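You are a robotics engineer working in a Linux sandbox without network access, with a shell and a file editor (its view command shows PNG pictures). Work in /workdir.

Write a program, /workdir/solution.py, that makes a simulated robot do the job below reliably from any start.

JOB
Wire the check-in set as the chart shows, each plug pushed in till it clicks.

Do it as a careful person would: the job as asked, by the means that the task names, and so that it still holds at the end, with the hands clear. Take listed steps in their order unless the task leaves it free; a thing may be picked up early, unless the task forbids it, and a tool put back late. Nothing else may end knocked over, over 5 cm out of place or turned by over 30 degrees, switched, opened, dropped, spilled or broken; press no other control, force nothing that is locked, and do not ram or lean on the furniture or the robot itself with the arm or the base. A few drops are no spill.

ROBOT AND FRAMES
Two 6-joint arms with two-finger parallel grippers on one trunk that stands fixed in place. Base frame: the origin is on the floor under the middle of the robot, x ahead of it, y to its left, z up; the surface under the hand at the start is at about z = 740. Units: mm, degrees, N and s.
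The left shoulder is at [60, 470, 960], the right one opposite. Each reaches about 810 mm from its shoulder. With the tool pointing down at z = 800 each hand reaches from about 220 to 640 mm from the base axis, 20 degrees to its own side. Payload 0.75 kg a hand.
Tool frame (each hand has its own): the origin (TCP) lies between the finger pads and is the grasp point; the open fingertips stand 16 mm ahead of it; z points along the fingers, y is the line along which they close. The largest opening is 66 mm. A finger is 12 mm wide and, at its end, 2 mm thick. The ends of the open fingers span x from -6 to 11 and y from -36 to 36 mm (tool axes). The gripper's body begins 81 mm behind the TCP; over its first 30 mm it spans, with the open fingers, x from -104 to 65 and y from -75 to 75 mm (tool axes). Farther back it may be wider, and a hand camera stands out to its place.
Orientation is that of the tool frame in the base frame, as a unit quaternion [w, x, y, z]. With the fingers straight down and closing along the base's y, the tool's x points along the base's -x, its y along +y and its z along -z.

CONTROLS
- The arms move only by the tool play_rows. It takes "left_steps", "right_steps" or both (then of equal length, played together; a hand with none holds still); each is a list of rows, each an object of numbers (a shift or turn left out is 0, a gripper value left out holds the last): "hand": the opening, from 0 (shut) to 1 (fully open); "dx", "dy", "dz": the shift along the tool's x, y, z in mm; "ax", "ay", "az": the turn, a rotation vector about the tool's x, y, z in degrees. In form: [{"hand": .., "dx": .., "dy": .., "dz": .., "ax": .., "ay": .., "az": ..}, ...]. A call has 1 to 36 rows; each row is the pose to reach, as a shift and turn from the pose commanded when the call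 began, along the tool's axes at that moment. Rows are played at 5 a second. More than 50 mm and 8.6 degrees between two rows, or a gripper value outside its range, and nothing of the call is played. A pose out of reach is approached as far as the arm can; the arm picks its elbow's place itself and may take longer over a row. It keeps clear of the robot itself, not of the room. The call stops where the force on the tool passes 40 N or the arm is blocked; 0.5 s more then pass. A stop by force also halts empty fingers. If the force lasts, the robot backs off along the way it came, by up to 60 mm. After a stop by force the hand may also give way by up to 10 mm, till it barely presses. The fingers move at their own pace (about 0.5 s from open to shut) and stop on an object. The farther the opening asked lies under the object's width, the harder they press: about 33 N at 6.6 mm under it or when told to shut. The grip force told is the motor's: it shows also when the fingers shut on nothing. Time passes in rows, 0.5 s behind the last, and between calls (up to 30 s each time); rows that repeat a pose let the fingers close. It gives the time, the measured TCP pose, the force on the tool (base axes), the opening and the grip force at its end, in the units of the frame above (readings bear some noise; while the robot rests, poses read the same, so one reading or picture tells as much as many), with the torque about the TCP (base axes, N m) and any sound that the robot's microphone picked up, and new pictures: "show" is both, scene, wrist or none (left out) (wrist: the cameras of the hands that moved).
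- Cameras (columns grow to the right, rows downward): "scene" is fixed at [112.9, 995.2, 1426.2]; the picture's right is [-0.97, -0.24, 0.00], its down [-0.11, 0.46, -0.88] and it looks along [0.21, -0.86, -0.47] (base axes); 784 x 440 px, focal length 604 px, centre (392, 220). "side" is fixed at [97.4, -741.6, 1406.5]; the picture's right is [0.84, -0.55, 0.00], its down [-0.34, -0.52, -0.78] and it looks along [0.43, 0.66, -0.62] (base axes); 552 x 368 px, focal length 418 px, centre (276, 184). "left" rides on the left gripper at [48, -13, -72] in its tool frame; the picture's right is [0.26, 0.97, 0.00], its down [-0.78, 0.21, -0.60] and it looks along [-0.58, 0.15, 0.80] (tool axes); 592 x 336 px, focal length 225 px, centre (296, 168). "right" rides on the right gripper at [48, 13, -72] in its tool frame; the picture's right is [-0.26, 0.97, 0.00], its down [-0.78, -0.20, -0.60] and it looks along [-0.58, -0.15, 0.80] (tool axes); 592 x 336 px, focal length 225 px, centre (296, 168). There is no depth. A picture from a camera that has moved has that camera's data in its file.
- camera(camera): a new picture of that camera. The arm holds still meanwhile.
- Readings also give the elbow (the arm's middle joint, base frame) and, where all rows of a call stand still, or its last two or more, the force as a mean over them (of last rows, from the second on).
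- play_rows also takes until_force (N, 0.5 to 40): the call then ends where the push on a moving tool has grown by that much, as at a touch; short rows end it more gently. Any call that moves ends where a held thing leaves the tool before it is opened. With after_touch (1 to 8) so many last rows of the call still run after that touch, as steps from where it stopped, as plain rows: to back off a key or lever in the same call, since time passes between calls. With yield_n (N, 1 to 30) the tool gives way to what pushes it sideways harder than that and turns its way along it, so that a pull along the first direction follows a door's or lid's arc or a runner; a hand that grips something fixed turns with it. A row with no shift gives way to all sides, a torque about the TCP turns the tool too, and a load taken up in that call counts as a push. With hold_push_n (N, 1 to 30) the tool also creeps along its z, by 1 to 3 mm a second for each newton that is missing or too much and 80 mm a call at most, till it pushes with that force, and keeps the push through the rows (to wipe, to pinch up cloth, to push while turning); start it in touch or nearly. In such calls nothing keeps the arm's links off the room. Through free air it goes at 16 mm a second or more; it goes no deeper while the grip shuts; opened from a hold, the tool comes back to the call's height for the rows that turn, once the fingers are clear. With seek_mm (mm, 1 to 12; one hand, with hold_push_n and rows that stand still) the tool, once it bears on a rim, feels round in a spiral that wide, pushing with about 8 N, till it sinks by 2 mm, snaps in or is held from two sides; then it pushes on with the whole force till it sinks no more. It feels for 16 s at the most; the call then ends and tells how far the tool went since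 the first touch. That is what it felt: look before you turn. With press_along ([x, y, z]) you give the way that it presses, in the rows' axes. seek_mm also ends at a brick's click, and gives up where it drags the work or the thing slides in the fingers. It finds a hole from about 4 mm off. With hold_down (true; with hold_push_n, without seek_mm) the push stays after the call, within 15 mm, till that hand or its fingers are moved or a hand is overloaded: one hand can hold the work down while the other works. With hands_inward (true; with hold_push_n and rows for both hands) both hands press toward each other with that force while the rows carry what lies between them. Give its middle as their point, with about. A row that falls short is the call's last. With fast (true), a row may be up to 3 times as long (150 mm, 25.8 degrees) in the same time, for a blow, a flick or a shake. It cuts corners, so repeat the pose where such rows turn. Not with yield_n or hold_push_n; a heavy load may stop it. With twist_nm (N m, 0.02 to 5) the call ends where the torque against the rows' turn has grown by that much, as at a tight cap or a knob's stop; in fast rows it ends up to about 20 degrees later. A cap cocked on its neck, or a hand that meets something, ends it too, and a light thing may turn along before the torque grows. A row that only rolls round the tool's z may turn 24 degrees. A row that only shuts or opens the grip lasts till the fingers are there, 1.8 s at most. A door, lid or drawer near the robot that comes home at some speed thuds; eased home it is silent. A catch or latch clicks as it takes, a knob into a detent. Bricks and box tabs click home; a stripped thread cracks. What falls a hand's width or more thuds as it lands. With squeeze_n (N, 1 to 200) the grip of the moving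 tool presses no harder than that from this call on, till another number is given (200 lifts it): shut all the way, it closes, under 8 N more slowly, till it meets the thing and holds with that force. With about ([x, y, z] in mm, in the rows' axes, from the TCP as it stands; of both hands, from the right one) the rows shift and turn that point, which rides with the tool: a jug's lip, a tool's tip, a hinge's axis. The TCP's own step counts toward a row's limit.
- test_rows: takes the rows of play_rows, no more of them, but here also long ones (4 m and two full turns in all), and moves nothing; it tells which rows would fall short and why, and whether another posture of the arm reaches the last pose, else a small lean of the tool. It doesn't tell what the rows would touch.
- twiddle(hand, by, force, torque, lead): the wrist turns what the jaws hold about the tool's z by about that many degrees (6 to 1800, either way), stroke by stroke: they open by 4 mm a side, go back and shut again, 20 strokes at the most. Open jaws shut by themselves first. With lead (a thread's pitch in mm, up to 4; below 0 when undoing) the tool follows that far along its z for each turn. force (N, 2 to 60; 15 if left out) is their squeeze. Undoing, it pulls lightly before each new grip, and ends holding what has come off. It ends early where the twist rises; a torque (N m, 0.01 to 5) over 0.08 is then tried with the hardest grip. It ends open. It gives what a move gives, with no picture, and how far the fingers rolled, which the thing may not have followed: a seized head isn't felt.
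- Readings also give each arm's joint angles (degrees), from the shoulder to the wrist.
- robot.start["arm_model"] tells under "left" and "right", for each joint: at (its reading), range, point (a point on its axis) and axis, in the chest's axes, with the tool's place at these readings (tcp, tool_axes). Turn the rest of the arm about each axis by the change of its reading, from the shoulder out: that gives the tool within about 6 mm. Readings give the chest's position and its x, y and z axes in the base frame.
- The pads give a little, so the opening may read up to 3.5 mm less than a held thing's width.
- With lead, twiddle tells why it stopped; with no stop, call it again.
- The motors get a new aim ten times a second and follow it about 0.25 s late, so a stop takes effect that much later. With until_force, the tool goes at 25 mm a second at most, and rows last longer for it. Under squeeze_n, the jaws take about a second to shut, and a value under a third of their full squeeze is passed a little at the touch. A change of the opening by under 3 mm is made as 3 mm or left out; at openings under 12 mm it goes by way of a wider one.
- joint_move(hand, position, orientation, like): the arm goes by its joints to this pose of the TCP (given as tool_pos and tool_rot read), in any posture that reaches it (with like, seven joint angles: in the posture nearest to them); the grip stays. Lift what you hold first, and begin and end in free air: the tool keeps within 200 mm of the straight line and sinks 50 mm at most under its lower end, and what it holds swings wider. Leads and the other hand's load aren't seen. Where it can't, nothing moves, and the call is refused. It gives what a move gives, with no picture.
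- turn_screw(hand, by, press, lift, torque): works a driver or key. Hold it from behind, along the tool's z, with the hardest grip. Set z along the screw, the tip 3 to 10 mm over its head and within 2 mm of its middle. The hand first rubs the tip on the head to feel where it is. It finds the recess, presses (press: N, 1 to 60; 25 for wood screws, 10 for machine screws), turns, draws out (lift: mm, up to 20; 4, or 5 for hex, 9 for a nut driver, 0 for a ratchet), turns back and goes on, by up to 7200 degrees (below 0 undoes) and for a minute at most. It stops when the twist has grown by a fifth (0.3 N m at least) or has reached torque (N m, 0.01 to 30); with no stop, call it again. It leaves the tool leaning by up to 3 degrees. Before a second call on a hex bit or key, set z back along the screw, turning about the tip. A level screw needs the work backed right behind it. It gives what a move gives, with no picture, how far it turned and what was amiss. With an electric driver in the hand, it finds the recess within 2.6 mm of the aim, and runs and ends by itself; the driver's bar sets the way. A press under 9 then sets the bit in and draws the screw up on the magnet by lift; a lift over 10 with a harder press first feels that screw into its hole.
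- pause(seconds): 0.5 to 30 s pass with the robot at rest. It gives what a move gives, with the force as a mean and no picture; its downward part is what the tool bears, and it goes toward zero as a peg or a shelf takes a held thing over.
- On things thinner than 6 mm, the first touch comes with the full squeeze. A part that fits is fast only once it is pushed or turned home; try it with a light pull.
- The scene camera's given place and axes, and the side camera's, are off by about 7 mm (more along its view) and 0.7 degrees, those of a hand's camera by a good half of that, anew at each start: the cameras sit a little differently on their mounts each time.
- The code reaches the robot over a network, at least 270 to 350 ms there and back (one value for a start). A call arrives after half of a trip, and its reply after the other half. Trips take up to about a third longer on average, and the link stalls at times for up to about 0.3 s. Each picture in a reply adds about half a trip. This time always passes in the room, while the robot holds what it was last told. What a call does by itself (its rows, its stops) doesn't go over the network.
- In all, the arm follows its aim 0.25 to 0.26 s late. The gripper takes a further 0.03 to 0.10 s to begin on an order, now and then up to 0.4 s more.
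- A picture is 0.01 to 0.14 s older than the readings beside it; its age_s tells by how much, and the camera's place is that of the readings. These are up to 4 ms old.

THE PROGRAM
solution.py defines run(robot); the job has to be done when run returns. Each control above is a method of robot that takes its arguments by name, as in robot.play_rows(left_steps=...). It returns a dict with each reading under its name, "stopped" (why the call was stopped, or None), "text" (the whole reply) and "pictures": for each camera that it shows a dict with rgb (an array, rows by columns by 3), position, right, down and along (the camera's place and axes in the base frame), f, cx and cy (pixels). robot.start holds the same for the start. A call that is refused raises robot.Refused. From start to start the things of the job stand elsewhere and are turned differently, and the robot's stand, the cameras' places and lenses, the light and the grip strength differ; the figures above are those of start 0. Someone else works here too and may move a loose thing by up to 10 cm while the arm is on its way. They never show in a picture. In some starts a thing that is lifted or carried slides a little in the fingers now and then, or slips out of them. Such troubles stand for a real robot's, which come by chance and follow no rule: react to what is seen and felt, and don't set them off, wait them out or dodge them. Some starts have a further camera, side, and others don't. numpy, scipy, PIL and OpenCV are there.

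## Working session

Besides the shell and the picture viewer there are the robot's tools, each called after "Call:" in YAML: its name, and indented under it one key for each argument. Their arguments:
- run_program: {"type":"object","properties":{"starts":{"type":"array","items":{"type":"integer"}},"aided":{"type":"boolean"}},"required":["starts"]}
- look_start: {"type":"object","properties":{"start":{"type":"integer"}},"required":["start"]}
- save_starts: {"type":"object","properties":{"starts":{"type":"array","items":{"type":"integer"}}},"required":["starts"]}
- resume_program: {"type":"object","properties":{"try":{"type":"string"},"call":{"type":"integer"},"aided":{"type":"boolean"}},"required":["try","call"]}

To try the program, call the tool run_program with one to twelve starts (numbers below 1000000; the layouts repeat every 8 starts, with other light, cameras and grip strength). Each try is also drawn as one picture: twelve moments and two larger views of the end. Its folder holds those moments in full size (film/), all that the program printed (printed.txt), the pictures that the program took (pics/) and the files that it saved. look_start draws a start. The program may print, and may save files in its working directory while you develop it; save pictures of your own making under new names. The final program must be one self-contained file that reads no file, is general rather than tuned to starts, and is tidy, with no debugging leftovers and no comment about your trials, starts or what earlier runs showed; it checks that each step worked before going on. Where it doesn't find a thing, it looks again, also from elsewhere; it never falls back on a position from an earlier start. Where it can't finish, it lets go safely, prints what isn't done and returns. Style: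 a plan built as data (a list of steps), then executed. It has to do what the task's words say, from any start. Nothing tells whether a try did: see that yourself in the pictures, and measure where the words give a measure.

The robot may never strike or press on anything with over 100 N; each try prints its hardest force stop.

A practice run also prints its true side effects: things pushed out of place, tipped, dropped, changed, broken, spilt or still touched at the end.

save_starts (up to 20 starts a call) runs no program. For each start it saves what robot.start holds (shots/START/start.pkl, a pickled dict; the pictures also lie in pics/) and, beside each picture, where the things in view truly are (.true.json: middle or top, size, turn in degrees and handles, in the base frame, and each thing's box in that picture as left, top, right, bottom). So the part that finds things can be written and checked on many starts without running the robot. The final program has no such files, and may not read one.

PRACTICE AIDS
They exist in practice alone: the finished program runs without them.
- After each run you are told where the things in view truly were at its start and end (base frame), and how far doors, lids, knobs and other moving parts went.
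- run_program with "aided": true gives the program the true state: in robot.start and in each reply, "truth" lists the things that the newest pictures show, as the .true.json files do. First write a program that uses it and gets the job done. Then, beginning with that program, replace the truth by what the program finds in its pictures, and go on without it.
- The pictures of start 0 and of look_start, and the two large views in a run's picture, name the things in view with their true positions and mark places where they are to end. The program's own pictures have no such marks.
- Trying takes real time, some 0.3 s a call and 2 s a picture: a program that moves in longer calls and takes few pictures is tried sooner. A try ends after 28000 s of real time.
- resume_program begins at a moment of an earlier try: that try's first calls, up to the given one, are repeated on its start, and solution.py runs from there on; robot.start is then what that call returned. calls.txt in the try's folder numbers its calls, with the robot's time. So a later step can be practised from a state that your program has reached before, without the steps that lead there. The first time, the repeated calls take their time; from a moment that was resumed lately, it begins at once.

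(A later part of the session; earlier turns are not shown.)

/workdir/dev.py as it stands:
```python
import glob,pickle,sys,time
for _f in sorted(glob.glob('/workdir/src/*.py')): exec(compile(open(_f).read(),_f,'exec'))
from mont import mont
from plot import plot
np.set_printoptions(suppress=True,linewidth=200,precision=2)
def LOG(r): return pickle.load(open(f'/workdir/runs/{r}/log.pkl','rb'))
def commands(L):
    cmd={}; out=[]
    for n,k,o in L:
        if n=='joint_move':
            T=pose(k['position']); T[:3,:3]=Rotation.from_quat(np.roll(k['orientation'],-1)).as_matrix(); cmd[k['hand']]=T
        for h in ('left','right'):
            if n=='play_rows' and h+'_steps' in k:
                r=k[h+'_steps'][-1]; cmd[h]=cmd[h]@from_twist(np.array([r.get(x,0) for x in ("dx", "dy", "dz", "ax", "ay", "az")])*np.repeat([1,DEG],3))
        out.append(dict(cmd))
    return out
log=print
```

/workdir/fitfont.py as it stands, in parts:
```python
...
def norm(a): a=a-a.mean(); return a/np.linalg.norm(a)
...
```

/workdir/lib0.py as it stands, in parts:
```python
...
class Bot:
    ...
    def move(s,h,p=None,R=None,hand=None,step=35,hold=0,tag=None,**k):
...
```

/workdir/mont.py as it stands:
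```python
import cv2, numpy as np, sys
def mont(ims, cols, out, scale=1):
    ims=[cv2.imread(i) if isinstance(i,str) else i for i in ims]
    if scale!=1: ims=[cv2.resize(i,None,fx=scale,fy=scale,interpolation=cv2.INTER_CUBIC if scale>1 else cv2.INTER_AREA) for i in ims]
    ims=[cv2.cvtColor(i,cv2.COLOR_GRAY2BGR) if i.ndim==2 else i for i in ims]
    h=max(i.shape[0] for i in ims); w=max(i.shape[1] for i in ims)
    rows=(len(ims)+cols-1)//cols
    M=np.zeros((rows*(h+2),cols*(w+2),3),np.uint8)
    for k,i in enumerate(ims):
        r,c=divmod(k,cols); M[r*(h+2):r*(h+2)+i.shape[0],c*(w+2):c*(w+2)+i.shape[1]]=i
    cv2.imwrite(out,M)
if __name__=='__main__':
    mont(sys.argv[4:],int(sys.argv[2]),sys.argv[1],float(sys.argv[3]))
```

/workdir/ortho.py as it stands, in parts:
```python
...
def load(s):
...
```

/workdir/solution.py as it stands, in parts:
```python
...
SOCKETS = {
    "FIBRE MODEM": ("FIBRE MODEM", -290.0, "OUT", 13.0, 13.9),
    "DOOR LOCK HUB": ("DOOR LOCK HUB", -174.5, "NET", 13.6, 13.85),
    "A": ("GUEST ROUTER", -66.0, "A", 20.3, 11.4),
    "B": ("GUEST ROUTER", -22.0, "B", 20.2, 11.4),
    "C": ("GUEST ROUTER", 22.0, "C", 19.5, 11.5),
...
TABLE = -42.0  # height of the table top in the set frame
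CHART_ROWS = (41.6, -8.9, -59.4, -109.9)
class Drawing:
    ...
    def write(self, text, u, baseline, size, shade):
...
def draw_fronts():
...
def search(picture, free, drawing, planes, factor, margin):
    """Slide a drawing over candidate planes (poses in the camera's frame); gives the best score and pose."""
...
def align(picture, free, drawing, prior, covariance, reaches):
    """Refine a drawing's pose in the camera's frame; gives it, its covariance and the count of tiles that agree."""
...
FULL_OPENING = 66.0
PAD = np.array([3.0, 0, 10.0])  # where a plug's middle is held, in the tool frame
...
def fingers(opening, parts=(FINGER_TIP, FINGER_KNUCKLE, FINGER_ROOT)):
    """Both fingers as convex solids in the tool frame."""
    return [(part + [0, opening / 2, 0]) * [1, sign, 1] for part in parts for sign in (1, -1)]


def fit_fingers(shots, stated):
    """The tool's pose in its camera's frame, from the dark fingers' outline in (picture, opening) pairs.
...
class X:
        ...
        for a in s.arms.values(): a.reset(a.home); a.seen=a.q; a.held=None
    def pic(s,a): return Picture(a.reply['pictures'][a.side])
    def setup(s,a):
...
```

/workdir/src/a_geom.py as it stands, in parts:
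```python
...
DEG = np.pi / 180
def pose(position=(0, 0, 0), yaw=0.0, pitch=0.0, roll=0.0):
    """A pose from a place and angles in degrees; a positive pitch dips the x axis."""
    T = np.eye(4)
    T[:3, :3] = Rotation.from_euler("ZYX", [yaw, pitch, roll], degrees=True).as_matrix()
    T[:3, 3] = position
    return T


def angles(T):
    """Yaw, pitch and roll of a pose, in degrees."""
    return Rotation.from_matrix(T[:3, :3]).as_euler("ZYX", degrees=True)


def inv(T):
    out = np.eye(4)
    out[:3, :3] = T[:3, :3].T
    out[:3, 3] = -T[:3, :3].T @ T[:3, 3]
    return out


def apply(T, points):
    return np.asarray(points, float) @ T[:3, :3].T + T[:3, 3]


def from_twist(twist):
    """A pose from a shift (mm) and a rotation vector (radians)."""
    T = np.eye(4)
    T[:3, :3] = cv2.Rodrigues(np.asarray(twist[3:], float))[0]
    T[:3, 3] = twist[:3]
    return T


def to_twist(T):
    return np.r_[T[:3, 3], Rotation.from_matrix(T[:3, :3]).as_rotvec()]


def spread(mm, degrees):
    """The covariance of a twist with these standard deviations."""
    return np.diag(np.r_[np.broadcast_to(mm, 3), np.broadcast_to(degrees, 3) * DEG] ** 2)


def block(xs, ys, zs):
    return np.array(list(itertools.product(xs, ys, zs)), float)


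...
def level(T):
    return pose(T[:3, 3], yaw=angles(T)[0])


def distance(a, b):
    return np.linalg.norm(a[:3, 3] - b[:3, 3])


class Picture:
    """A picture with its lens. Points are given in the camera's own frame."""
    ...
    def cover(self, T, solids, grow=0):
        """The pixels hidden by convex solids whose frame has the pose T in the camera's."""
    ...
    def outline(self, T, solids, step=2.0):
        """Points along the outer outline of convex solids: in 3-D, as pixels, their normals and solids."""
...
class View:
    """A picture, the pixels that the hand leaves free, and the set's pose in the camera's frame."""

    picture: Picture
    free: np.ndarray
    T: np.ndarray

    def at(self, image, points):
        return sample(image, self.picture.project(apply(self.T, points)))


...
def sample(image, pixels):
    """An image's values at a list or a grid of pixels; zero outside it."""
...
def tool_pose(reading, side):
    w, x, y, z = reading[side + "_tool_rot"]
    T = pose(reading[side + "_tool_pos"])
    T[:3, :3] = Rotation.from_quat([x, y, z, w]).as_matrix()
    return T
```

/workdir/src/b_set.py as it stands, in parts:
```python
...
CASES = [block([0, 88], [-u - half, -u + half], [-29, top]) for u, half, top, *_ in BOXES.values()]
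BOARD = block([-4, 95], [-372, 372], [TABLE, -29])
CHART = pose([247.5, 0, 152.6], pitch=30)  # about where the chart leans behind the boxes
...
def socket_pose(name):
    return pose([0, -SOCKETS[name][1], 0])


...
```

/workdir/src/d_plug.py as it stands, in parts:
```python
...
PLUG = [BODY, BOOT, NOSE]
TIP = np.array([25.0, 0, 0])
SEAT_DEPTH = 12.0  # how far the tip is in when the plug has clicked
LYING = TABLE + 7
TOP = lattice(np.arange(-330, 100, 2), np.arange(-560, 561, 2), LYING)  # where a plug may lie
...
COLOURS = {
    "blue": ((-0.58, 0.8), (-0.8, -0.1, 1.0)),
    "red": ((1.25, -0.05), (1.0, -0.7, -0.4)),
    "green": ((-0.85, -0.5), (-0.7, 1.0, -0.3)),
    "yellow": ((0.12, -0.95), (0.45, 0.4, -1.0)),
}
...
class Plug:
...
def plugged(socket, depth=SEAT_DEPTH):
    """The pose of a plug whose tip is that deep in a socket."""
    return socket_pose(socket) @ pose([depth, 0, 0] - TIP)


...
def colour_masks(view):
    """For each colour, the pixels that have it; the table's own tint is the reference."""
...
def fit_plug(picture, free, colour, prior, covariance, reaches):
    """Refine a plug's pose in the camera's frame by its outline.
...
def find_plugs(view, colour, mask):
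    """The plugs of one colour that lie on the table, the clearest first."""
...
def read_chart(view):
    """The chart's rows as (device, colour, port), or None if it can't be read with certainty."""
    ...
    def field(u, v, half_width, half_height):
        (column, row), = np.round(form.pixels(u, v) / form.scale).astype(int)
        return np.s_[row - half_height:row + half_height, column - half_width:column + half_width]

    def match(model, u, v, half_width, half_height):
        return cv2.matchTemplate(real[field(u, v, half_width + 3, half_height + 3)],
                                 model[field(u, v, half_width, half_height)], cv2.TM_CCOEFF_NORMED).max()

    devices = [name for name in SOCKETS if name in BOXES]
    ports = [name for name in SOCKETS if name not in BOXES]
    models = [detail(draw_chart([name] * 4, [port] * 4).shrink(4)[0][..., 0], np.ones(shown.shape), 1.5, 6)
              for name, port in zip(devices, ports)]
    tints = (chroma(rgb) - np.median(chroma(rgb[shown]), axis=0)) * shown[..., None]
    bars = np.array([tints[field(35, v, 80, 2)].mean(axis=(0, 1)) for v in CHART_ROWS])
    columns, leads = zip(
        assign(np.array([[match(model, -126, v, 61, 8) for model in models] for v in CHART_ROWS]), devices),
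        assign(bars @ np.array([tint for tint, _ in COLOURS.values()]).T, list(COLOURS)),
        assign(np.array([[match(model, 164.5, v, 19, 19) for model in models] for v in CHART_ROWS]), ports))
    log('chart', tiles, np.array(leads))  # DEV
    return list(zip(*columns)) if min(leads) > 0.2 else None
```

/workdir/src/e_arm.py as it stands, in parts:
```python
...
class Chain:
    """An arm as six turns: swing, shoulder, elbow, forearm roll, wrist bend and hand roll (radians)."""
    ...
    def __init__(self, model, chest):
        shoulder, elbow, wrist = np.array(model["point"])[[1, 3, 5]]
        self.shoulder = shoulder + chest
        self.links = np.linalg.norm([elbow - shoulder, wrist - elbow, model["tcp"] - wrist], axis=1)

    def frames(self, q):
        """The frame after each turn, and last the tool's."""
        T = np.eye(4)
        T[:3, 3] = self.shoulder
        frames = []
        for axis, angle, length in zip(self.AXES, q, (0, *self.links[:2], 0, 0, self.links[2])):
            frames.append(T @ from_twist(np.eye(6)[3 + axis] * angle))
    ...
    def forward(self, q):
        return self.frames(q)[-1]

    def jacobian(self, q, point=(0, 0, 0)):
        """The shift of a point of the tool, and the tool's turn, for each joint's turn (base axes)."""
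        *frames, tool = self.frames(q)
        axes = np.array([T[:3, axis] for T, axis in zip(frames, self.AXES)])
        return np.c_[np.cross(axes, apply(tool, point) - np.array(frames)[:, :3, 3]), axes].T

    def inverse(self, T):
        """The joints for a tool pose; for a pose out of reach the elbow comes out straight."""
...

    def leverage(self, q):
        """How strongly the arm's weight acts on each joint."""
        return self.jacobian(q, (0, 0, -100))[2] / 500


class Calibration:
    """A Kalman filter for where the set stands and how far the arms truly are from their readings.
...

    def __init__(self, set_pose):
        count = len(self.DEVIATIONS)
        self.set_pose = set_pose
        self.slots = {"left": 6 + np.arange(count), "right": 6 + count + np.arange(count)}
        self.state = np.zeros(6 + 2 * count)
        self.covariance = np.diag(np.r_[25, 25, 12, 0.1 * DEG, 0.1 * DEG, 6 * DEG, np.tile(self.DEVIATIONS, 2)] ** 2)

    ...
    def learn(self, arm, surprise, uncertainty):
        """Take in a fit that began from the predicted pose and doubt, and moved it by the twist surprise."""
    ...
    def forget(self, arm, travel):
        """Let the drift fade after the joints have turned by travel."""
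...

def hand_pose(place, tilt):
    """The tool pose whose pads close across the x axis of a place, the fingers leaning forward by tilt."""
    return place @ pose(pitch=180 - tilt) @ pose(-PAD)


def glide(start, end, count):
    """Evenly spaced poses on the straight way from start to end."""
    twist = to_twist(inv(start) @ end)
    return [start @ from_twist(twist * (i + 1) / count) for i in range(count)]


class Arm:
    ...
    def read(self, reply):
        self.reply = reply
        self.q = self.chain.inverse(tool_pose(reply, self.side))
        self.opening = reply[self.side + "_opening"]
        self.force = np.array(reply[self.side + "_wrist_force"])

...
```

```bash
cd /workdir && python3 - <<'E'
s=open('src/e_arm.py').read()
s=s[:s.index('def hand_pose')]
s=s.replace('''model["tcp"] - wrist], axis=1)
''','''model["tcp"] - wrist], axis=1)
        tool = pose(model["tcp"] + chest)
        tool[:3, :3] = np.transpose(model["tool_axes"])
        joints = [0, 1, 3, 4, 5, 6]
        zero = (self.inverse(tool) - np.array(model["at"])[joints] * DEG) * [0, 1, 1, 0, 0, 0]
        self.low, self.high = np.array(model["range"])[joints].T * DEG + zero + [[3 * DEG], [-3 * DEG]]
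        self.low[[2, 4]] = 12 * DEG  # short of a straight elbow or wrist
''')
s=s.replace('''    def leverage(''','''    def strain(self, q):
        """Zero well inside the joints' ranges, growing toward their ends and infinite beyond."""
        room = np.minimum(q - self.low, self.high - q) / (np.array([20, 8, 30, 30, 20, 30]) * DEG)
        return np.sum(np.maximum(1 - room, 0) ** 2) if room.min() > 0 else np.inf

    def leverage(''')
s=s.replace('''    def __init__(self, set_pose):
        count = len(self.DEVIATIONS)
        self.set_pose = set_pose
''','''    def __init__(self):
        count = len(self.DEVIATIONS)
        self.set_pose = pose([530, 0, 740 - TABLE])
''').replace("np.r_[25, 25, 12, 0.1 * DEG, 0.1 * DEG, 6 * DEG,","np.r_[80, 150, 12, 0.1 * DEG, 0.1 * DEG, 20 * DEG,")
s+='''def glide(start, end, step):
    """Poses on the straight way from start to end, at most step mm and 5 degrees apart."""
    twist = to_twist(inv(start) @ end)
    count = int(max(np.linalg.norm(twist[:3]) / step, np.linalg.norm(twist[3:]) / (5 * DEG))) + 1
    return [start @ from_twist(twist * (i + 1) / count) for i in range(count)]


def swing(start, end):
    """Joint angles evenly from start to end, each a row apart."""
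    return list(np.linspace(start, end, int(np.abs(end - start) @ [2, 2, 1.5, 1, 1, 1] / (7.5 * DEG)) + 2)[1:])


class Arm:
    """Moves one arm so that its readings reach given joint angles, in spite of sag and friction."""

    FRICTION = np.array([0.22, 0.74, 0.57, 0.2, 0.22, 0.33]) * DEG
    SAG = np.array([0, 1.2, 1.1, 2.5, 2.0, 0]) * DEG
    STIFFNESS = np.array([120, 320, 260, 42, 100, 50]) * 1e3  # N mm per radian
    ROW_KEYS = ("dx", "dy", "dz", "ax", "ay", "az")

    def __init__(self, robot, side):
        self.robot, self.side = robot, side
        self.sign = 1 if side == "left" else -1
        self.chain = Chain(robot.start["arm_model"][side], np.array(robot.start["chest position"]))
        self.home = self.chain.inverse(pose([330, self.sign * 420, 1010], pitch=180))
        self.read(robot.start)
        self.heading = np.zeros(6)
        self.command = self.q + self.lag(self.q)

    def read(self, reply):
        self.reply = reply
        self.q = self.chain.inverse(tool_pose(reply, self.side))
        self.opening = reply[self.side + "_opening"]

    def lag(self, q):
        return self.FRICTION * self.heading + self.SAG * self.chain.leverage(q)

    def play(self, commands, opening=None, show="none"):
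        """Play commanded joint angles as rows; tells whether all of them were played."""
        for first in range(0, len(commands), 36):
            part = commands[first:first + 36]
            origin = inv(self.chain.forward(self.command))
            twists = [to_twist(origin @ self.chain.forward(q)) / np.repeat([1, DEG], 3) for q in part]
            rows = [dict(zip(self.ROW_KEYS, twist.tolist())) for twist in twists]
            if opening is not None:
                rows[0]["hand"] = opening / FULL_OPENING
            self.read(self.robot.play_rows(**{self.side + "_steps": rows}, show=show))
            self.command = part[-1]
            if self.reply["stopped"] or np.abs(self.command - self.q).max() > 8 * DEG:
                log('STOP', self.reply["stopped"], (self.command - self.q) / DEG)  # DEV
                self.command = self.q + self.lag(self.q)
                return False
        return True

    def grip(self, opening, show="none"):
        self.play([self.command] * 3, opening, show)

    def follow(self, path, push=None, **options):
        """Lead the readings along a path of joint angles.

        A move that touches something names its push at the end, a force in base axes. A free move
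        shows what the arm was last told, which no reading gives.
        """
        commands = [self.command]
        for index, (before, q) in enumerate(zip([self.q, *path], path)):
            self.heading = np.clip(self.heading + (q - before) / (0.1 * DEG), -1, 1)
            commands.append(q + self.lag(q))
            if push is not None:
                commands[-1] += push @ self.chain.jacobian(q, PAD)[:3] / self.STIFFNESS * (index + 1) / len(path)
        commands = swing(*commands[:2]) + commands[2:] + commands[-1:]
        played = self.play(commands, **options)
        if played and push is None:
            self.command = (self.command + self.q + self.lag(self.q)) / 2
        return played


'''
open('src/e_arm.py','w').write(s)
s=open('src/d_plug.py').read()
s=s.replace('''    devices = [name''','''    if min(shown[field(u, v, half, 12)].mean() for v in CHART_ROWS for u, half in ((-126, 50), (164.5, 16))) < 0.85:
        return None
    devices = [name''').replace("min(leads) > 0.2","min(leads) > 0.12")
open('src/d_plug.py','w').write(s)
E
cat > src/f_hand.py <<'E'
# ---------------------------------------------------------------------------
# What is known of the table, and what a hand can do there (all in the set frame)
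# ---------------------------------------------------------------------------

class Trouble(Exception):
    """A step did not work out; it may be tried again."""


class Bench:
    """The set, the plugs seen lying loose, the plugs that have clicked in, and where cables lie."""

    def __init__(self):
        self.calibration = Calibration()
        self.fronts = draw_fronts()
        self.loose = []
        self.seated = {}
        self.cables = {colour: np.zeros(TOP.shape[:2], bool) for colour in COLOURS}

    def seated_solids(self):
        return [apply(plugged(socket), solid) for socket in self.seated for solid in PLUG]

    def note(self, view):
        """Bring the loose plugs and the cables up to date; gives the plugs that the view shows."""
        fixed = [*CASES, BOARD, block([100, 360], [-240, 240], [TABLE, 20]), *self.seated_solids()]
        view = View(view.picture, view.free & ~view.picture.cover(view.T, fixed, 1), view.T)
        shown = view.at(view.free, TOP) > 0.99
        around = block([-30, 0, 30], [-16, 16], [0])
        fresh = []
        for colour, mask in colour_masks(view).items():
            self.cables[colour][shown] = view.at(mask, TOP - [0, 0, 4])[shown] > 0.5
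            found = find_plugs(view, colour, mask)
            kept = [old for old in self.loose if old.colour == colour
                    and all(distance(old.pose, new.pose) > 14 for new in found)
                    and (view.at(view.free, apply(old.pose, around)).min() < 0.99
                         or view.at(mask, apply(old.pose, around / 4)).mean() > 0.8)]
            count = 2 - list(self.seated.values()).count(colour)
            self.loose = [plug for plug in self.loose if plug.colour != colour] + (found + kept)[:count]
            fresh += found[:count]
        mark(plugs=fresh)  # DEV
        return fresh


def hand_pose(place, tilt):
    """The tool pose whose pads close across the x axis of a place, the fingers leaning forward by tilt."""
    return place @ pose(pitch=180 - tilt) @ pose(-PAD)


def raised(T, mm):
    return pose([0, 0, mm]) @ T


class Hand:
    """An arm with its camera and what it holds."""

    HULL = np.r_[block(np.linspace(-104, 65, 7), np.linspace(-75, 75, 7), [-78]),  # gripper body
                 block([35, 75], [-35, 0, 35], [-62, -100]),  # camera
                 block([-10, 10], [-10, 10], [-200]),  # wrist
                 block([-22, 22], [-38, 38], [-42]), block([-11, 15], [-27, 27], [-13])]  # fingers
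    TRUNK_FRONT = 172
    CARRY_HEIGHT = 30
    GRIPPED = (12.0, 15.6)  # the opening with a plug, and nothing else, between the pads

    def __init__(self, robot, side, bench):
        self.arm, self.bench, self.calibration = Arm(robot, side), bench, bench.calibration
        self.mount = None  # the tool's pose in the camera's frame
        self.held = None  # a plug with its pose in the tool frame
        self.located_at = self.arm.q

    # Moving

    @property
    def tool(self):
        return self.calibration.tool(self.arm, self.arm.q)

    def is_clear(self, T):
        points = apply(T, self.HULL)
        return (points[:, 2].min() > TABLE + 8
                and apply(self.calibration.set_pose, points)[:, 0].min() > self.TRUNK_FRONT
                and apply(inv(CHART), points)[:, 0].max() < -20
                and not any(np.all((points > case[0]) & (points < case[-1]), axis=1).any() for case in CASES))

    def strain(self, T):
        return self.arm.chain.strain(self.calibration.joints(self.arm, T)) if self.is_clear(T) else np.inf

    def line(self, start, end, step):
        return [self.calibration.joints(self.arm, T) for T in glide(start, end, step)]

    def is_smooth(self, path):
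        return np.abs(np.diff([self.arm.q, *path], axis=0)).max() < 25 * DEG

    def slide(self, target, step, **options):
        """Move straight to a pose, by step mm a row; tells whether nothing stopped the move."""
        path = self.line(self.tool, target, step)
        if not self.is_smooth(path) or min(q[2] for q in path) < 3 * DEG:
            raise Trouble("the arm can't go that way")
        return self.arm.follow(path, **options)

    def travel(self, target, **options):
        """Move to a pose by a way that is clear of the set and the trunk, as low as that allows."""
        start = self.tool
        for height, straight in itertools.product((TABLE, 70, 120, 190), (True, False)):
            up, over = (raised(T, max(height - T[2, 3], 0)) for T in (start, target))
            rise, fall = self.line(start, up, 20), self.line(over, target, 20)
            across = self.line(up, over, 18 if self.held else 30)
            path = rise + (across if straight else swing(rise[-1], across[-1])) + fall
            if self.is_smooth(path) and all(self.arm.chain.strain(q) < np.inf and self.is_clear(
                    self.calibration.tool(self.arm, q)) for q in path[len(rise) + 1:]):
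                if not self.arm.follow(path, **options):
                    raise Trouble("the arm was stopped on its way")
                return
        raise Trouble("there is no clear way")

    def park(self):
        if np.abs(self.arm.q - self.arm.home).max() > 6 * DEG:
            self.travel(self.calibration.tool(self.arm, self.arm.home))

    # Seeing

    def picture(self):
        return Picture(self.arm.reply["pictures"][self.arm.side])

    def measure_mount(self):
        """Find the camera's place on the hand from the fingers' outline."""
        fits = []
        for x, y, z in ((330, 420, 1010), (330, 250, 900), (300, 330, 860)):
            q = self.arm.chain.inverse(pose([x, self.arm.sign * y, z], pitch=180))
            self.arm.follow(swing(self.arm.q, q))
            shots = []
            for opening in (20, FULL_OPENING):
                self.arm.grip(opening, show="wrist")
                shots.append((self.picture(), self.arm.opening))
            fits.append(fit_fingers(shots, inv(self.picture().in_base) @ tool_pose(self.arm.reply, self.arm.side)))
            self.mount, share = max(fits, key=lambda fit: fit[1])
            log('mount', inv(self.mount)[:3, 3], share)  # DEV
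            if share > 0.85:
                break

    def find_set(self):
        """Look for the row of boxes from one place after another, and tie this arm's readings to it."""
        fronts = self.bench.fronts
        for x, y, z in ((360, 40, 940), (360, 150, 930), (330, -40, 960), (420, 90, 950), (320, 90, 1000)):
            q = self.arm.chain.inverse(pose([x, self.arm.sign * y, z], pitch=152))
            self.arm.follow(swing(self.arm.q, q), show="wrist")
            picture = self.picture()
            free = ~picture.cover(self.mount, fingers(self.arm.opening), 4)
            planes = [inv(picture.in_base) @ pose(yaw=yaw) @ pose([ahead, 0, 740 - TABLE])
                      for yaw in range(-28, 29, 4) for ahead in range(440, 660, 15)]
            score, T = search(picture, free, fronts, planes, 30, (250, 30))
            T, _, tiles = align(picture, free, fronts, T, spread(20, 5), (12, 8, 3))
            log('set', score, tiles)  # DEV
            if tiles >= 30:
                for _ in range(3):
                    surprise = to_twist(self.tool @ inv(self.mount) @ T)
                    self.calibration.learn(self.arm, surprise, self.calibration.doubt(self.arm))
                self.view()
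                return
        raise Trouble("the check-in set is not in sight")

    def view(self):
        """The last picture, placed in the set frame by the boxes' fronts where it shows them."""
        arm, calibration, picture = self.arm, self.calibration, self.picture()
        solids = fingers(arm.opening) + ([apply(self.held.pose, part) for part in PLUG] if self.held else [])
        free = ~picture.cover(self.mount, solids, 3)
        calibration.forget(arm, arm.q - self.located_at)
        self.located_at = arm.q
        expected = self.mount @ inv(self.tool)
        bare = free & ~picture.cover(expected, self.bench.seated_solids(), 4)
        T, uncertainty, tiles = align(picture, bare, self.bench.fronts, expected, calibration.doubt(arm), (8, 3, 2))
        if tiles >= 8:
            calibration.learn(arm, to_twist(inv(expected) @ T), uncertainty)
        mark(h=arm.side, tool=self.tool, mount=self.mount, tiles=tiles, inno=to_twist(inv(self.mount) @ expected @ inv(T) @ self.mount), S=calibration.set_pose, seated=dict(self.bench.seated))  # DEV
        return View(picture, free, self.mount @ inv(self.tool))

    def viewpoint(self, point, height, yaw=0):
        """The cost and the pose of the best way to look down on a point."""
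        options = []
        for turn, tilt in itertools.product((0, 30, -30, 60, -60), (0, 15, 30, -15)):
            T = pose(point, yaw + turn, 180 - tilt) @ pose([0.45 * height - 15, 0, -height])
            options.append((self.strain(T) + abs(turn) / 100 + abs(tilt) / 40, T))
        return min(options, key=lambda option: option[0])

    def look_from(self, T):
        self.travel(T, opening=FULL_OPENING, show="wrist")
        return self.view()

    def sight(self, plug, mm):
        """The plug as the last picture shows it; it has to be near where it was."""
        for seen in sorted(self.bench.note(self.view()), key=lambda seen: distance(seen.pose, plug.pose)):
            if (seen.colour == plug.colour and distance(seen.pose, plug.pose) < mm
                    and abs(angles(inv(plug.pose) @ seen.pose)[0]) < 25):
                log(' sight', seen, seen.score)  # DEV
                return seen
        self.bench.loose = [other for other in self.bench.loose if other is not plug]
        raise Trouble("the plug is not where it was")

    def check_grip(self, mm=1.5):
        """Find in the last picture how the plug sits between the fingers."""
        if not self.GRIPPED[0] < self.arm.opening < self.GRIPPED[1]:
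            raise Trouble("the fingers don't hold the plug alone")
        picture = self.picture()
        free = ~picture.cover(self.mount, fingers(self.arm.opening), 2)
        x, _, z = self.held.pose[:3, 3]
        last = self.mount @ pose([x, 0, z], pitch=180 + angles(pose(pitch=180) @ self.held.pose)[1])
        fits = []
        for dip, ahead, up in itertools.product((0, -15, 15, -30), (0, 6, -6), (0, -4)):
            doubt = spread([3, 0.3, 3], [0.7, 8, 0.7]) if fits else spread([mm, 0.3, mm], [0.7, 3 * mm, 0.7])
            fits.append(fit_plug(picture, free, self.held.colour, last @ pose([ahead, 0, up], pitch=dip),
                                 doubt, (8, 5, 3, 2)))
            if fits[0][2] > 0.8:
                break
        T, _, share = max(fits, key=lambda fit: fit[2] + 0.1 * (fit is fits[0]))
        H = inv(self.mount) @ T; mark(held=H); log(' held', H[:3, 3], angles(pose(pitch=180) @ H), share, len(fits), self.arm.opening)  # DEV
        if share < 0.55:
            raise Trouble("the plug sits badly in the fingers")
        self.held.pose = inv(self.mount) @ T

    # Handling plugs

    def finger_room(self, plug):
        """The cost, the place along the plug and the gap beside it with which the fingers meet least."""
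        others = [other for other in self.bench.loose if other is not plug]
        cables = np.any(list(self.bench.cables.values()), axis=0)
        options = []
        for ahead, gap in itertools.product((-1, -4, -7, 2), (7, 4.5, 2.5)):
            beside = np.arange(10, 14 + gap, 1.5)
            landing = apply(level(plug.pose), block(np.arange(-7, 8, 2) + ahead, np.r_[beside, -beside], [0]))
            on_plugs = sum(np.all(np.abs(apply(inv(other.pose), landing)[:, :2]) < [22, 7.5], axis=1).sum()
                           for other in others)
            on_cables = sample(cables, (landing - TOP[0, 0])[:, 1::-1] / 2).sum()
            options.append((0.06 * on_plugs + 0.02 * on_cables + 0.02 * abs(ahead + 1) + 0.5 / gap, ahead, gap))
        return min(options)

    def pick(self, plug, tilt):
        self.travel(raised(hand_pose(level(plug.pose), tilt), 70) @ pose([15, 0, 0]), opening=FULL_OPENING, show="wrist")
        plug = self.sight(plug, 15)
        cost, ahead, gap = self.finger_room(plug)
        log(' room', cost, ahead, gap)  # DEV
        for height, step in ((24, 12), (9, 5)):
            self.slide(hand_pose(level(plug.pose) @ pose([ahead, 0, height]), tilt), step,
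                       opening=15 + 2 * gap, show="wrist" if height > 20 else "none")
            if height > 20:
                plug = self.sight(plug, 8)
        grasp = hand_pose(level(plug.pose) @ pose([ahead, 0, 2]), tilt)
        self.slide(grasp, 3, push=np.zeros(3))
        self.held = Plug(plug.colour, inv(self.tool) @ plug.pose)
        self.bench.loose.remove(plug)
        self.arm.grip(0, show="wrist")
        self.check_grip(3)
        self.slide(raised(grasp, self.CARRY_HEIGHT - grasp[2, 3]), 10, show="wrist")
        self.view()
        self.check_grip(2)

    def let_go(self):
        """Open the fingers a little and lift them clear."""
        self.arm.grip(max(26, self.arm.opening))
        self.held = None
        if self.tool[2, 3] < 45:
            self.slide(raised(self.tool, 50 - self.tool[2, 3]), 10)

    def put_down(self, place):
        target = place @ inv(self.held.pose)
        self.travel(raised(target, self.CARRY_HEIGHT - target[2, 3]))
        self.slide(raised(target, 10), 10)
        self.slide(raised(target, 0.5), 3, push=np.zeros(3))
        self.bench.loose.insert(0, Plug(self.held.colour, place))
        self.let_go()

    def tip_in(self, socket):
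        """The depth of the held plug's tip in a socket and how far it is off to the left and up."""
        return apply(inv(socket_pose(socket)) @ self.tool @ self.held.pose, TIP)

    def aim(self, socket, depth, offset=(0, 0)):
        return pose([0, *offset]) @ plugged(socket, depth) @ inv(self.held.pose)

    def line_up(self, socket, offset):
        """Bring the tip to just before a socket. The last stretch runs straight ahead, so friction stays the same."""
        for attempt in range(4):
            for depth, step in ((-22, 8), (-11, 3)):
                self.slide(self.aim(socket, depth, offset), step, show="wrist")
                self.view()
                self.check_grip(1)
            self.slide(self.aim(socket, -4, offset), 2)
            log('  lined', self.tip_in(socket))  # DEV
            if np.abs(self.tip_in(socket)[1:] - offset).max() < 0.8 + 0.2 * attempt:
                return

    def press_home(self, socket):
        """Push a plug whose nose is in the socket harder and harder; tells whether it clicked."""
        offset = self.tip_in(socket)[1:]
        for force in (5, 12, 19, 26, 33):
            if "heard" in self.arm.reply and self.tip_in(socket)[0] > SEAT_DEPTH - 3:
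                break
            went = self.slide(self.aim(socket, SEAT_DEPTH, offset), 2, push=force * self.calibration.set_pose[:3, 0])
            log('  push', force, self.tip_in(socket), self.arm.reply[self.arm.side + "_wrist_force"], self.arm.reply.get("heard"))  # DEV
            if not went:
                break
        clicked = "heard" in self.arm.reply
        self.arm.heading[:] = 0
        self.arm.follow([self.arm.q], push=np.zeros(3))
        return clicked

    def insert(self, socket):
        self.travel(self.aim(socket, -26, (0, self.CARRY_HEIGHT - 6)))
        for offset in ((0, 0.2), (0, 1.2), (1.4, 0.8), (-1.4, 0.8), (0, -1.2), (0, 2.4)):
            self.line_up(socket, offset)
            self.slide(self.aim(socket, 10, offset), 1.5, push=np.zeros(3))
            log('  enter', socket, offset, self.tip_in(socket), self.arm.reply[self.arm.side + "_wrist_force"], self.arm.reply.get("heard"))  # DEV
            if self.tip_in(socket)[0] > 3 and self.press_home(socket):
                self.bench.seated[socket] = self.held.colour
                self.let_go()
                return
        self.slide(self.aim(socket, -26), 5)
        raise Trouble("the plug won't go into the socket")


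E
cat > src/g_plan.py <<'E'
# ---------------------------------------------------------------------------
# The job
# ---------------------------------------------------------------------------

class Job:
    """Carries out a plan: a list of steps, each a method with its arguments. A step may give further steps."""

    TILTS = (22, 27, 32, 37)
    LEAD_SPAN = 300  # the farthest that two plugs of a lead lie apart without pulling at each other

    def __init__(self, robot):
        self.robot = robot
        self.bench = Bench()
        self.hands = [Hand(robot, side, self.bench) for side in ("left", "right")]
        self.wanted = {}  # socket: colour

    def use(self, hand):
        for other in self.hands:
            if other is not hand:
                other.park()
        return hand

    # Finding plugs

    def look_at(self, point, height=150, yaw=0):
        options = [(*hand.viewpoint(point, height, yaw), hand) for hand in self.hands]
        cost, T, hand = min(options, key=lambda option: option[0] + distance(option[1], option[2].tool) / 1000)
        return self.bench.note(self.use(hand).look_from(T)) if cost < np.inf else []

    def loose(self, colour):
        return [plug for plug in self.bench.loose if plug.colour == colour]

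    def partner(self, socket):
        return next(other for other, colour in self.wanted.items() if colour == self.wanted[socket] and other != socket)

    def find_plug(self, socket):
        """The loose plug that is meant for a socket, as just seen from above."""
        colour, partner = self.wanted[socket], self.partner(socket)
        count = 1 if partner in self.bench.seated else 2
        side = np.sign(socket_pose(socket)[1, 3] - socket_pose(partner)[1, 3])
        places = list(block([-70, -190], range(-420, 421, 120), [LYING]))
        for _ in range(len(places)):
            plugs = self.loose(colour)
            if len(plugs) == count or plugs and len(places) < 12:
                plug = max(plugs, key=lambda plug: side * apply(plug.pose, [-40, 0, 0])[1])
                seen = [new for new in self.look_at(plug.pose[:3, 3], 110) if new.colour == colour]
                plug = max(self.loose(colour), key=lambda plug: side * apply(plug.pose, [-40, 0, 0])[1], default=None)
                if plug in seen:
                    return plug
                if len(seen) < count and plug in plugs:
                    self.bench.loose.remove(plug)
            else:
                cable = np.r_[TOP[self.bench.cables[colour]], [socket_pose(socket)[:3, 3]]]
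                places.sort(key=lambda place: np.exp(-np.linalg.norm(cable - place, axis=1) / 80).sum())
                self.look_at(places.pop(), 190)
        raise Trouble(f"no loose {colour} plug is in sight")

    # Choosing hand, grip and resting place

    @staticmethod
    def pick_cost(hand, place, tilt):
        return max(hand.strain(raised(hand_pose(place, tilt), height)) for height in (2, 70))

    @staticmethod
    def insert_cost(hand, socket, tilt):
        return max(hand.strain(hand_pose(plugged(socket, depth), tilt)) for depth in (-26, SEAT_DEPTH)) + tilt / 60

    def direct_grips(self, socket):
        grips = [(self.insert_cost(hand, socket, tilt), hand, tilt) for hand in self.hands for tilt in self.TILTS]
        return [grip for grip in grips if grip[0] < np.inf]

    def best_grip(self, place, grips):
        return min(((cost + self.pick_cost(hand, place, tilt), hand, tilt) for cost, hand, tilt in grips),
                   key=lambda grip: grip[0], default=(np.inf, None, None))

    def resting_place(self, hand, tilt, socket, plug=None):
        """A free place where this hand can lay a plug, best one from which it can go straight into its socket."""
        colour, partner = self.wanted[socket], self.partner(socket)
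        ends = [plugged(partner)] if partner in self.bench.seated else [
            other.pose for other in self.loose(colour) if other is not plug]
        taken = np.any([cable for name, cable in self.bench.cables.items() if name != colour], axis=0)
        for other in self.bench.loose:
            taken |= (np.linalg.norm(TOP - other.pose[:3, 3], axis=2) < 30) & (other is not plug)
        room = 2 * cv2.distanceTransform((~taken).astype(np.uint8), cv2.DIST_L2, 5)
        goal = socket_pose(socket)[:3, 3] - [100, 0, 0]
        options = []
        for point, yaw in itertools.product(block(range(-190, -50, 15), goal[1] + np.arange(-180, 181, 20), [LYING]),
                                            (-50, -25, 0, 25, 50)):
            place = pose(point, yaw)
            along = apply(place, block([-20, 0, 20], [0], [0]))
            cost = max(0, 1 - sample(room, (along - TOP[0, 0])[:, 1::-1] / 2).min() / 28) ** 2 * 3
            cost += np.linalg.norm(point - goal) / 400
            for end in ends:
                cost += abs(yaw - np.clip((point[1] - end[1, 3]) / 5, -40, 40)) / 80
                cost += max(0, distance(place, end) - self.LEAD_SPAN + 40) / 15
            options.append((cost, place))
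        grips, best = self.direct_grips(socket), (np.inf, None)
        for cost, place in sorted(options, key=lambda option: option[0]):
            if cost > best[0] - min((grip[0] for grip in grips), default=0):
                break
            cost += self.pick_cost(hand, place, tilt)
            if cost < best[0]:
                cost += np.mean([min(self.best_grip(place @ pose(yaw=turn), grips)[0], 6) for turn in (-20, 20)])
                best = min(best, (cost, place), key=lambda option: option[0])
        if best[1] is None:
            raise Trouble("there is no place to lay the plug")
        log(' rest', best[0], best[1][:3, 3], angles(best[1])[0])  # DEV
        return best[1]

    def move_plug(self, socket):
        """Put a plug into its socket, or else lay it where that can be done."""
        plug = self.find_plug(socket)
        cost, hand, tilt = self.best_grip(level(plug.pose), self.direct_grips(socket))
        log(socket, plug, 'direct', cost, hand and hand.arm.side, tilt)  # DEV
        if cost < np.inf:
            self.use(hand).pick(plug, tilt)
            hand.insert(socket)
            return
        cost, hand, tilt = self.best_grip(level(plug.pose), [
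            (abs(tilt - 25) / 50, hand, tilt) for hand in self.hands for tilt in range(-25, 36, 10)])
        if cost == np.inf:
            raise Trouble("the plug lies out of reach")
        place = self.resting_place(hand, tilt, socket, plug)
        self.use(hand).pick(plug, tilt)
        hand.put_down(place)

    def free_hands(self):
        """Lay down what a hand still holds, and lift both hands off the table."""
        for hand in self.hands:
            with contextlib.suppress(Trouble):
                if hand.held and hand.arm.opening > 2 and hand.tool[2, 3] > LYING + 20:
                    back = pose([min(0, -60 - hand.tool[0, 3]), 0, 0]) @ hand.tool
                    hand.slide(back, 8)
                    hand.slide(raised(back, LYING + 4 - apply(back, PAD)[2]), 8, push=np.zeros(3))
            with contextlib.suppress(Trouble):
                if hand.held or hand.tool[2, 3] < 20:
                    hand.let_go()

    # Steps

    def go_home(self, hand):
        hand.arm.follow(swing(hand.arm.q, hand.arm.home))

    def read_the_chart(self):
        for (x, y, z, tilt), hand in itertools.product(
                ((-140, 0, 145, 20), (-170, 20, 170, 20), (-170, -20, 170, 25), (-200, 0, 190, 25)), self.hands[::-1]):
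            T = pose([x, y, z], -10 * hand.arm.sign, 180 - tilt)
            rows = hand.strain(T) < 1 and read_chart(self.use(hand).look_from(T))
            if rows:
                log(rows)  # DEV
                rows.sort(key=lambda row: (distance(socket_pose(row[0]), socket_pose(row[2]))))
                rows.sort(key=lambda row: (SOCKETS[row[0]][1] > 0, abs(SOCKETS[row[0]][1])))
                self.wanted = {socket: colour for device, colour, port in rows for socket in (device, port)}
                return [(self.connect, socket) for socket in self.wanted]
        raise Trouble("the chart can't be read")

    def survey(self):
        for y in range(-350, 351, 140):
            self.look_at([-110, y, LYING], 200)
        log(*self.bench.loose)  # DEV

    def connect(self, socket):
        for _ in range(7):
            try:
                self.move_plug(socket)
            except (Trouble, self.robot.Refused) as trouble:
                log('TROUBLE', trouble)  # DEV
                self.free_hands()
            if socket in self.bench.seated:
                return

    def run(self):
        left, right = self.hands
        plan = [(self.go_home, right), (self.go_home, left),
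                (left.measure_mount,), (left.find_set,), (self.go_home, left),
                (right.measure_mount,), (right.find_set,),
                (self.survey,), (self.read_the_chart,), (left.park,), (right.park,)]
        while plan:
            step, *arguments = plan.pop(0)
            plan[:0] = step(*arguments) or []
        print('missing', [s for s in self.wanted if s not in self.bench.seated])


def run(robot):
    Job(robot).run()
E
sed -i '1i import contextlib' src/a_geom.py
cat > x_dev.py <<'E'


import pickle, time, traceback
np.set_printoptions(suppress=True,linewidth=200,precision=1)
class Rec:
    def __init__(s,r): s.r=r; s.start=r.start; s.Refused=r.Refused; s.log=[('start',{},r.start)]; s.lines=[]
    def __getattr__(s,n):
        def f(**k):
            o=getattr(s.r,n)(**k); s.log.append((n,k,o))
            if o.get('heard') not in (None,'snap'): log('HEARD',o['heard'])
            return o
        return f
def mark(**k): REC.log[-1][1].update(pickle.loads(pickle.dumps({a:[(p.colour,p.pose,getattr(p,'score',0)) for p in b] if a=='plugs' else b for a,b in k.items()})))
def log(*a):
    f=lambda x: '%.2f'%x if isinstance(x,(float,np.floating)) else '%s%s%s'%(x.colour,x.pose[:3,3],angles(x.pose).round().astype(int)) if isinstance(x,Plug) else str(x)
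    l='%d %s'%(len(REC.log)-1,' '.join(map(f,a))); REC.lines.append(l)
    if a and isinstance(a[0],str) and a[0] in ('TROUBLE','STOP','HEARD','NOTE') and sum(1 for x in REC.lines if x.split()[1:2] in (['TROUBLE'],['STOP'],['HEARD']))<7: print(l[:110])
_run=run
def run(robot):
    global REC
    REC=Rec(robot); t=time.process_time()
    try: _run(REC)
    except Exception: print(traceback.format_exc()[-700:]); REC.lines.append(traceback.format_exc())
    finally:
        for n,k,o in REC.log:
            for p in o.get('pictures',{}).values(): p['rgb']=cv2.imencode('.png',np.asarray(p['rgb']))[1]
        pickle.dump(REC.log,open('log.pkl','wb')); open('log.txt','w').write('\n'.join(REC.lines)+'\ncpu %.0f\n'%(time.process_time()-t))
E
cat > build.sh <<'E'
cd /workdir
if [ "$1" = final ]; then cat src/*.py | grep -v '# DEV$' > solution.py; else cat src/*.py x_dev.py $1 > solution.py; fi
python3 -m py_compile solution.py
E
cat >> dev.py <<'E'
mark=lambda **k:None
def LOG(r):
    L=pickle.load(open(glob.glob(f'/workdir/runs/{r}/log.pkl')[0],'rb'))
    for n,k,o in L:
        for p in o.get('pictures',{}).values():
            if p['rgb'].ndim<3: p['rgb']=cv2.imdecode(p['rgb'],1)
    return L
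E
sh build.sh; df -h . | tail -1
```

```text
/dev/vda        252G  1.8G   80G   3% /
```

Call:
run_program:
  starts: [1]
  aided: true

```text
start 1: the program ran to its end; ended at 1312 s after 462 calls; force stops 5, the hardest at 48 N; side effects: none; picture: runs/009_start1/film.png
truly, at the start (base frame, mm): blue lead middle [286.0, 25.0, 743.0]; blue plug middle [404.0, 85.0, 747.0], turned -83.0 degrees; blue plug middle [415.0, -5.0, 747.0], turned -83.0 degrees; red lead middle [357.0, 224.0, 743.0]; red plug middle [470.0, 293.0, 747.0], turned -79.0 degrees; red plug middle [488.0, 204.0, 747.0], turned -79.0 degrees; yellow lead middle [310.0, -289.0, 743.0]; yellow plug middle [420.0, -214.0, 747.0], turned -76.0 degrees; yellow plug middle [442.0, -302.0, 747.0], turned -76.0 degrees; green lead middle [339.0, -98.0, 743.0]; green plug middle [471.0, -86.0, 747.0], turned -105.0 degrees; green plug middle [448.0, -173.0, 747.0], turned -105.0 degrees
truly, at the end (base frame, mm): blue lead middle [416.0, 152.0, 761.0]; blue plug middle [525.0, 287.0, 782.0], turned -91.0 degrees; blue plug middle [515.0, 19.0, 783.0], turned -91.0 degrees; red lead middle [432.0, 62.0, 767.0]; red plug middle [520.0, 171.0, 782.0], turned -89.0 degrees; red plug middle [513.0, -23.0, 782.0], turned -95.0 degrees; yellow lead middle [380.0, -159.0, 757.0]; yellow plug middle [509.0, -177.0, 782.0], turned -93.0 degrees; yellow plug middle [416.0, -35.0, 751.0], turned -35.0 degrees; green lead middle [363.0, -93.0, 750.0]; green plug middle [512.0, -68.0, 783.0], turned -92.0 degrees; green plug middle [449.0, -173.0, 747.0], turned -103.0 degrees
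52 STOP stopped in row 1 (left hand): the force on the tool passed its limit at 48 N (the readings are from af
52 TROUBLE the fingers don't hold the plug alone
59 STOP stopped in row 6 (left hand): the force on the tool passed its limit at 40 N (the readings are from af
60 STOP stopped in row 12 (left hand): the force on the tool passed its limit at 41 N (the readings are from a
61 TROUBLE the fingers don't hold the plug alone
69 STOP stopped in row 6 (left hand): the force on the tool passed its limit at 40 N (the readings are from af
missing ['A', 'CARD WRITER']
```

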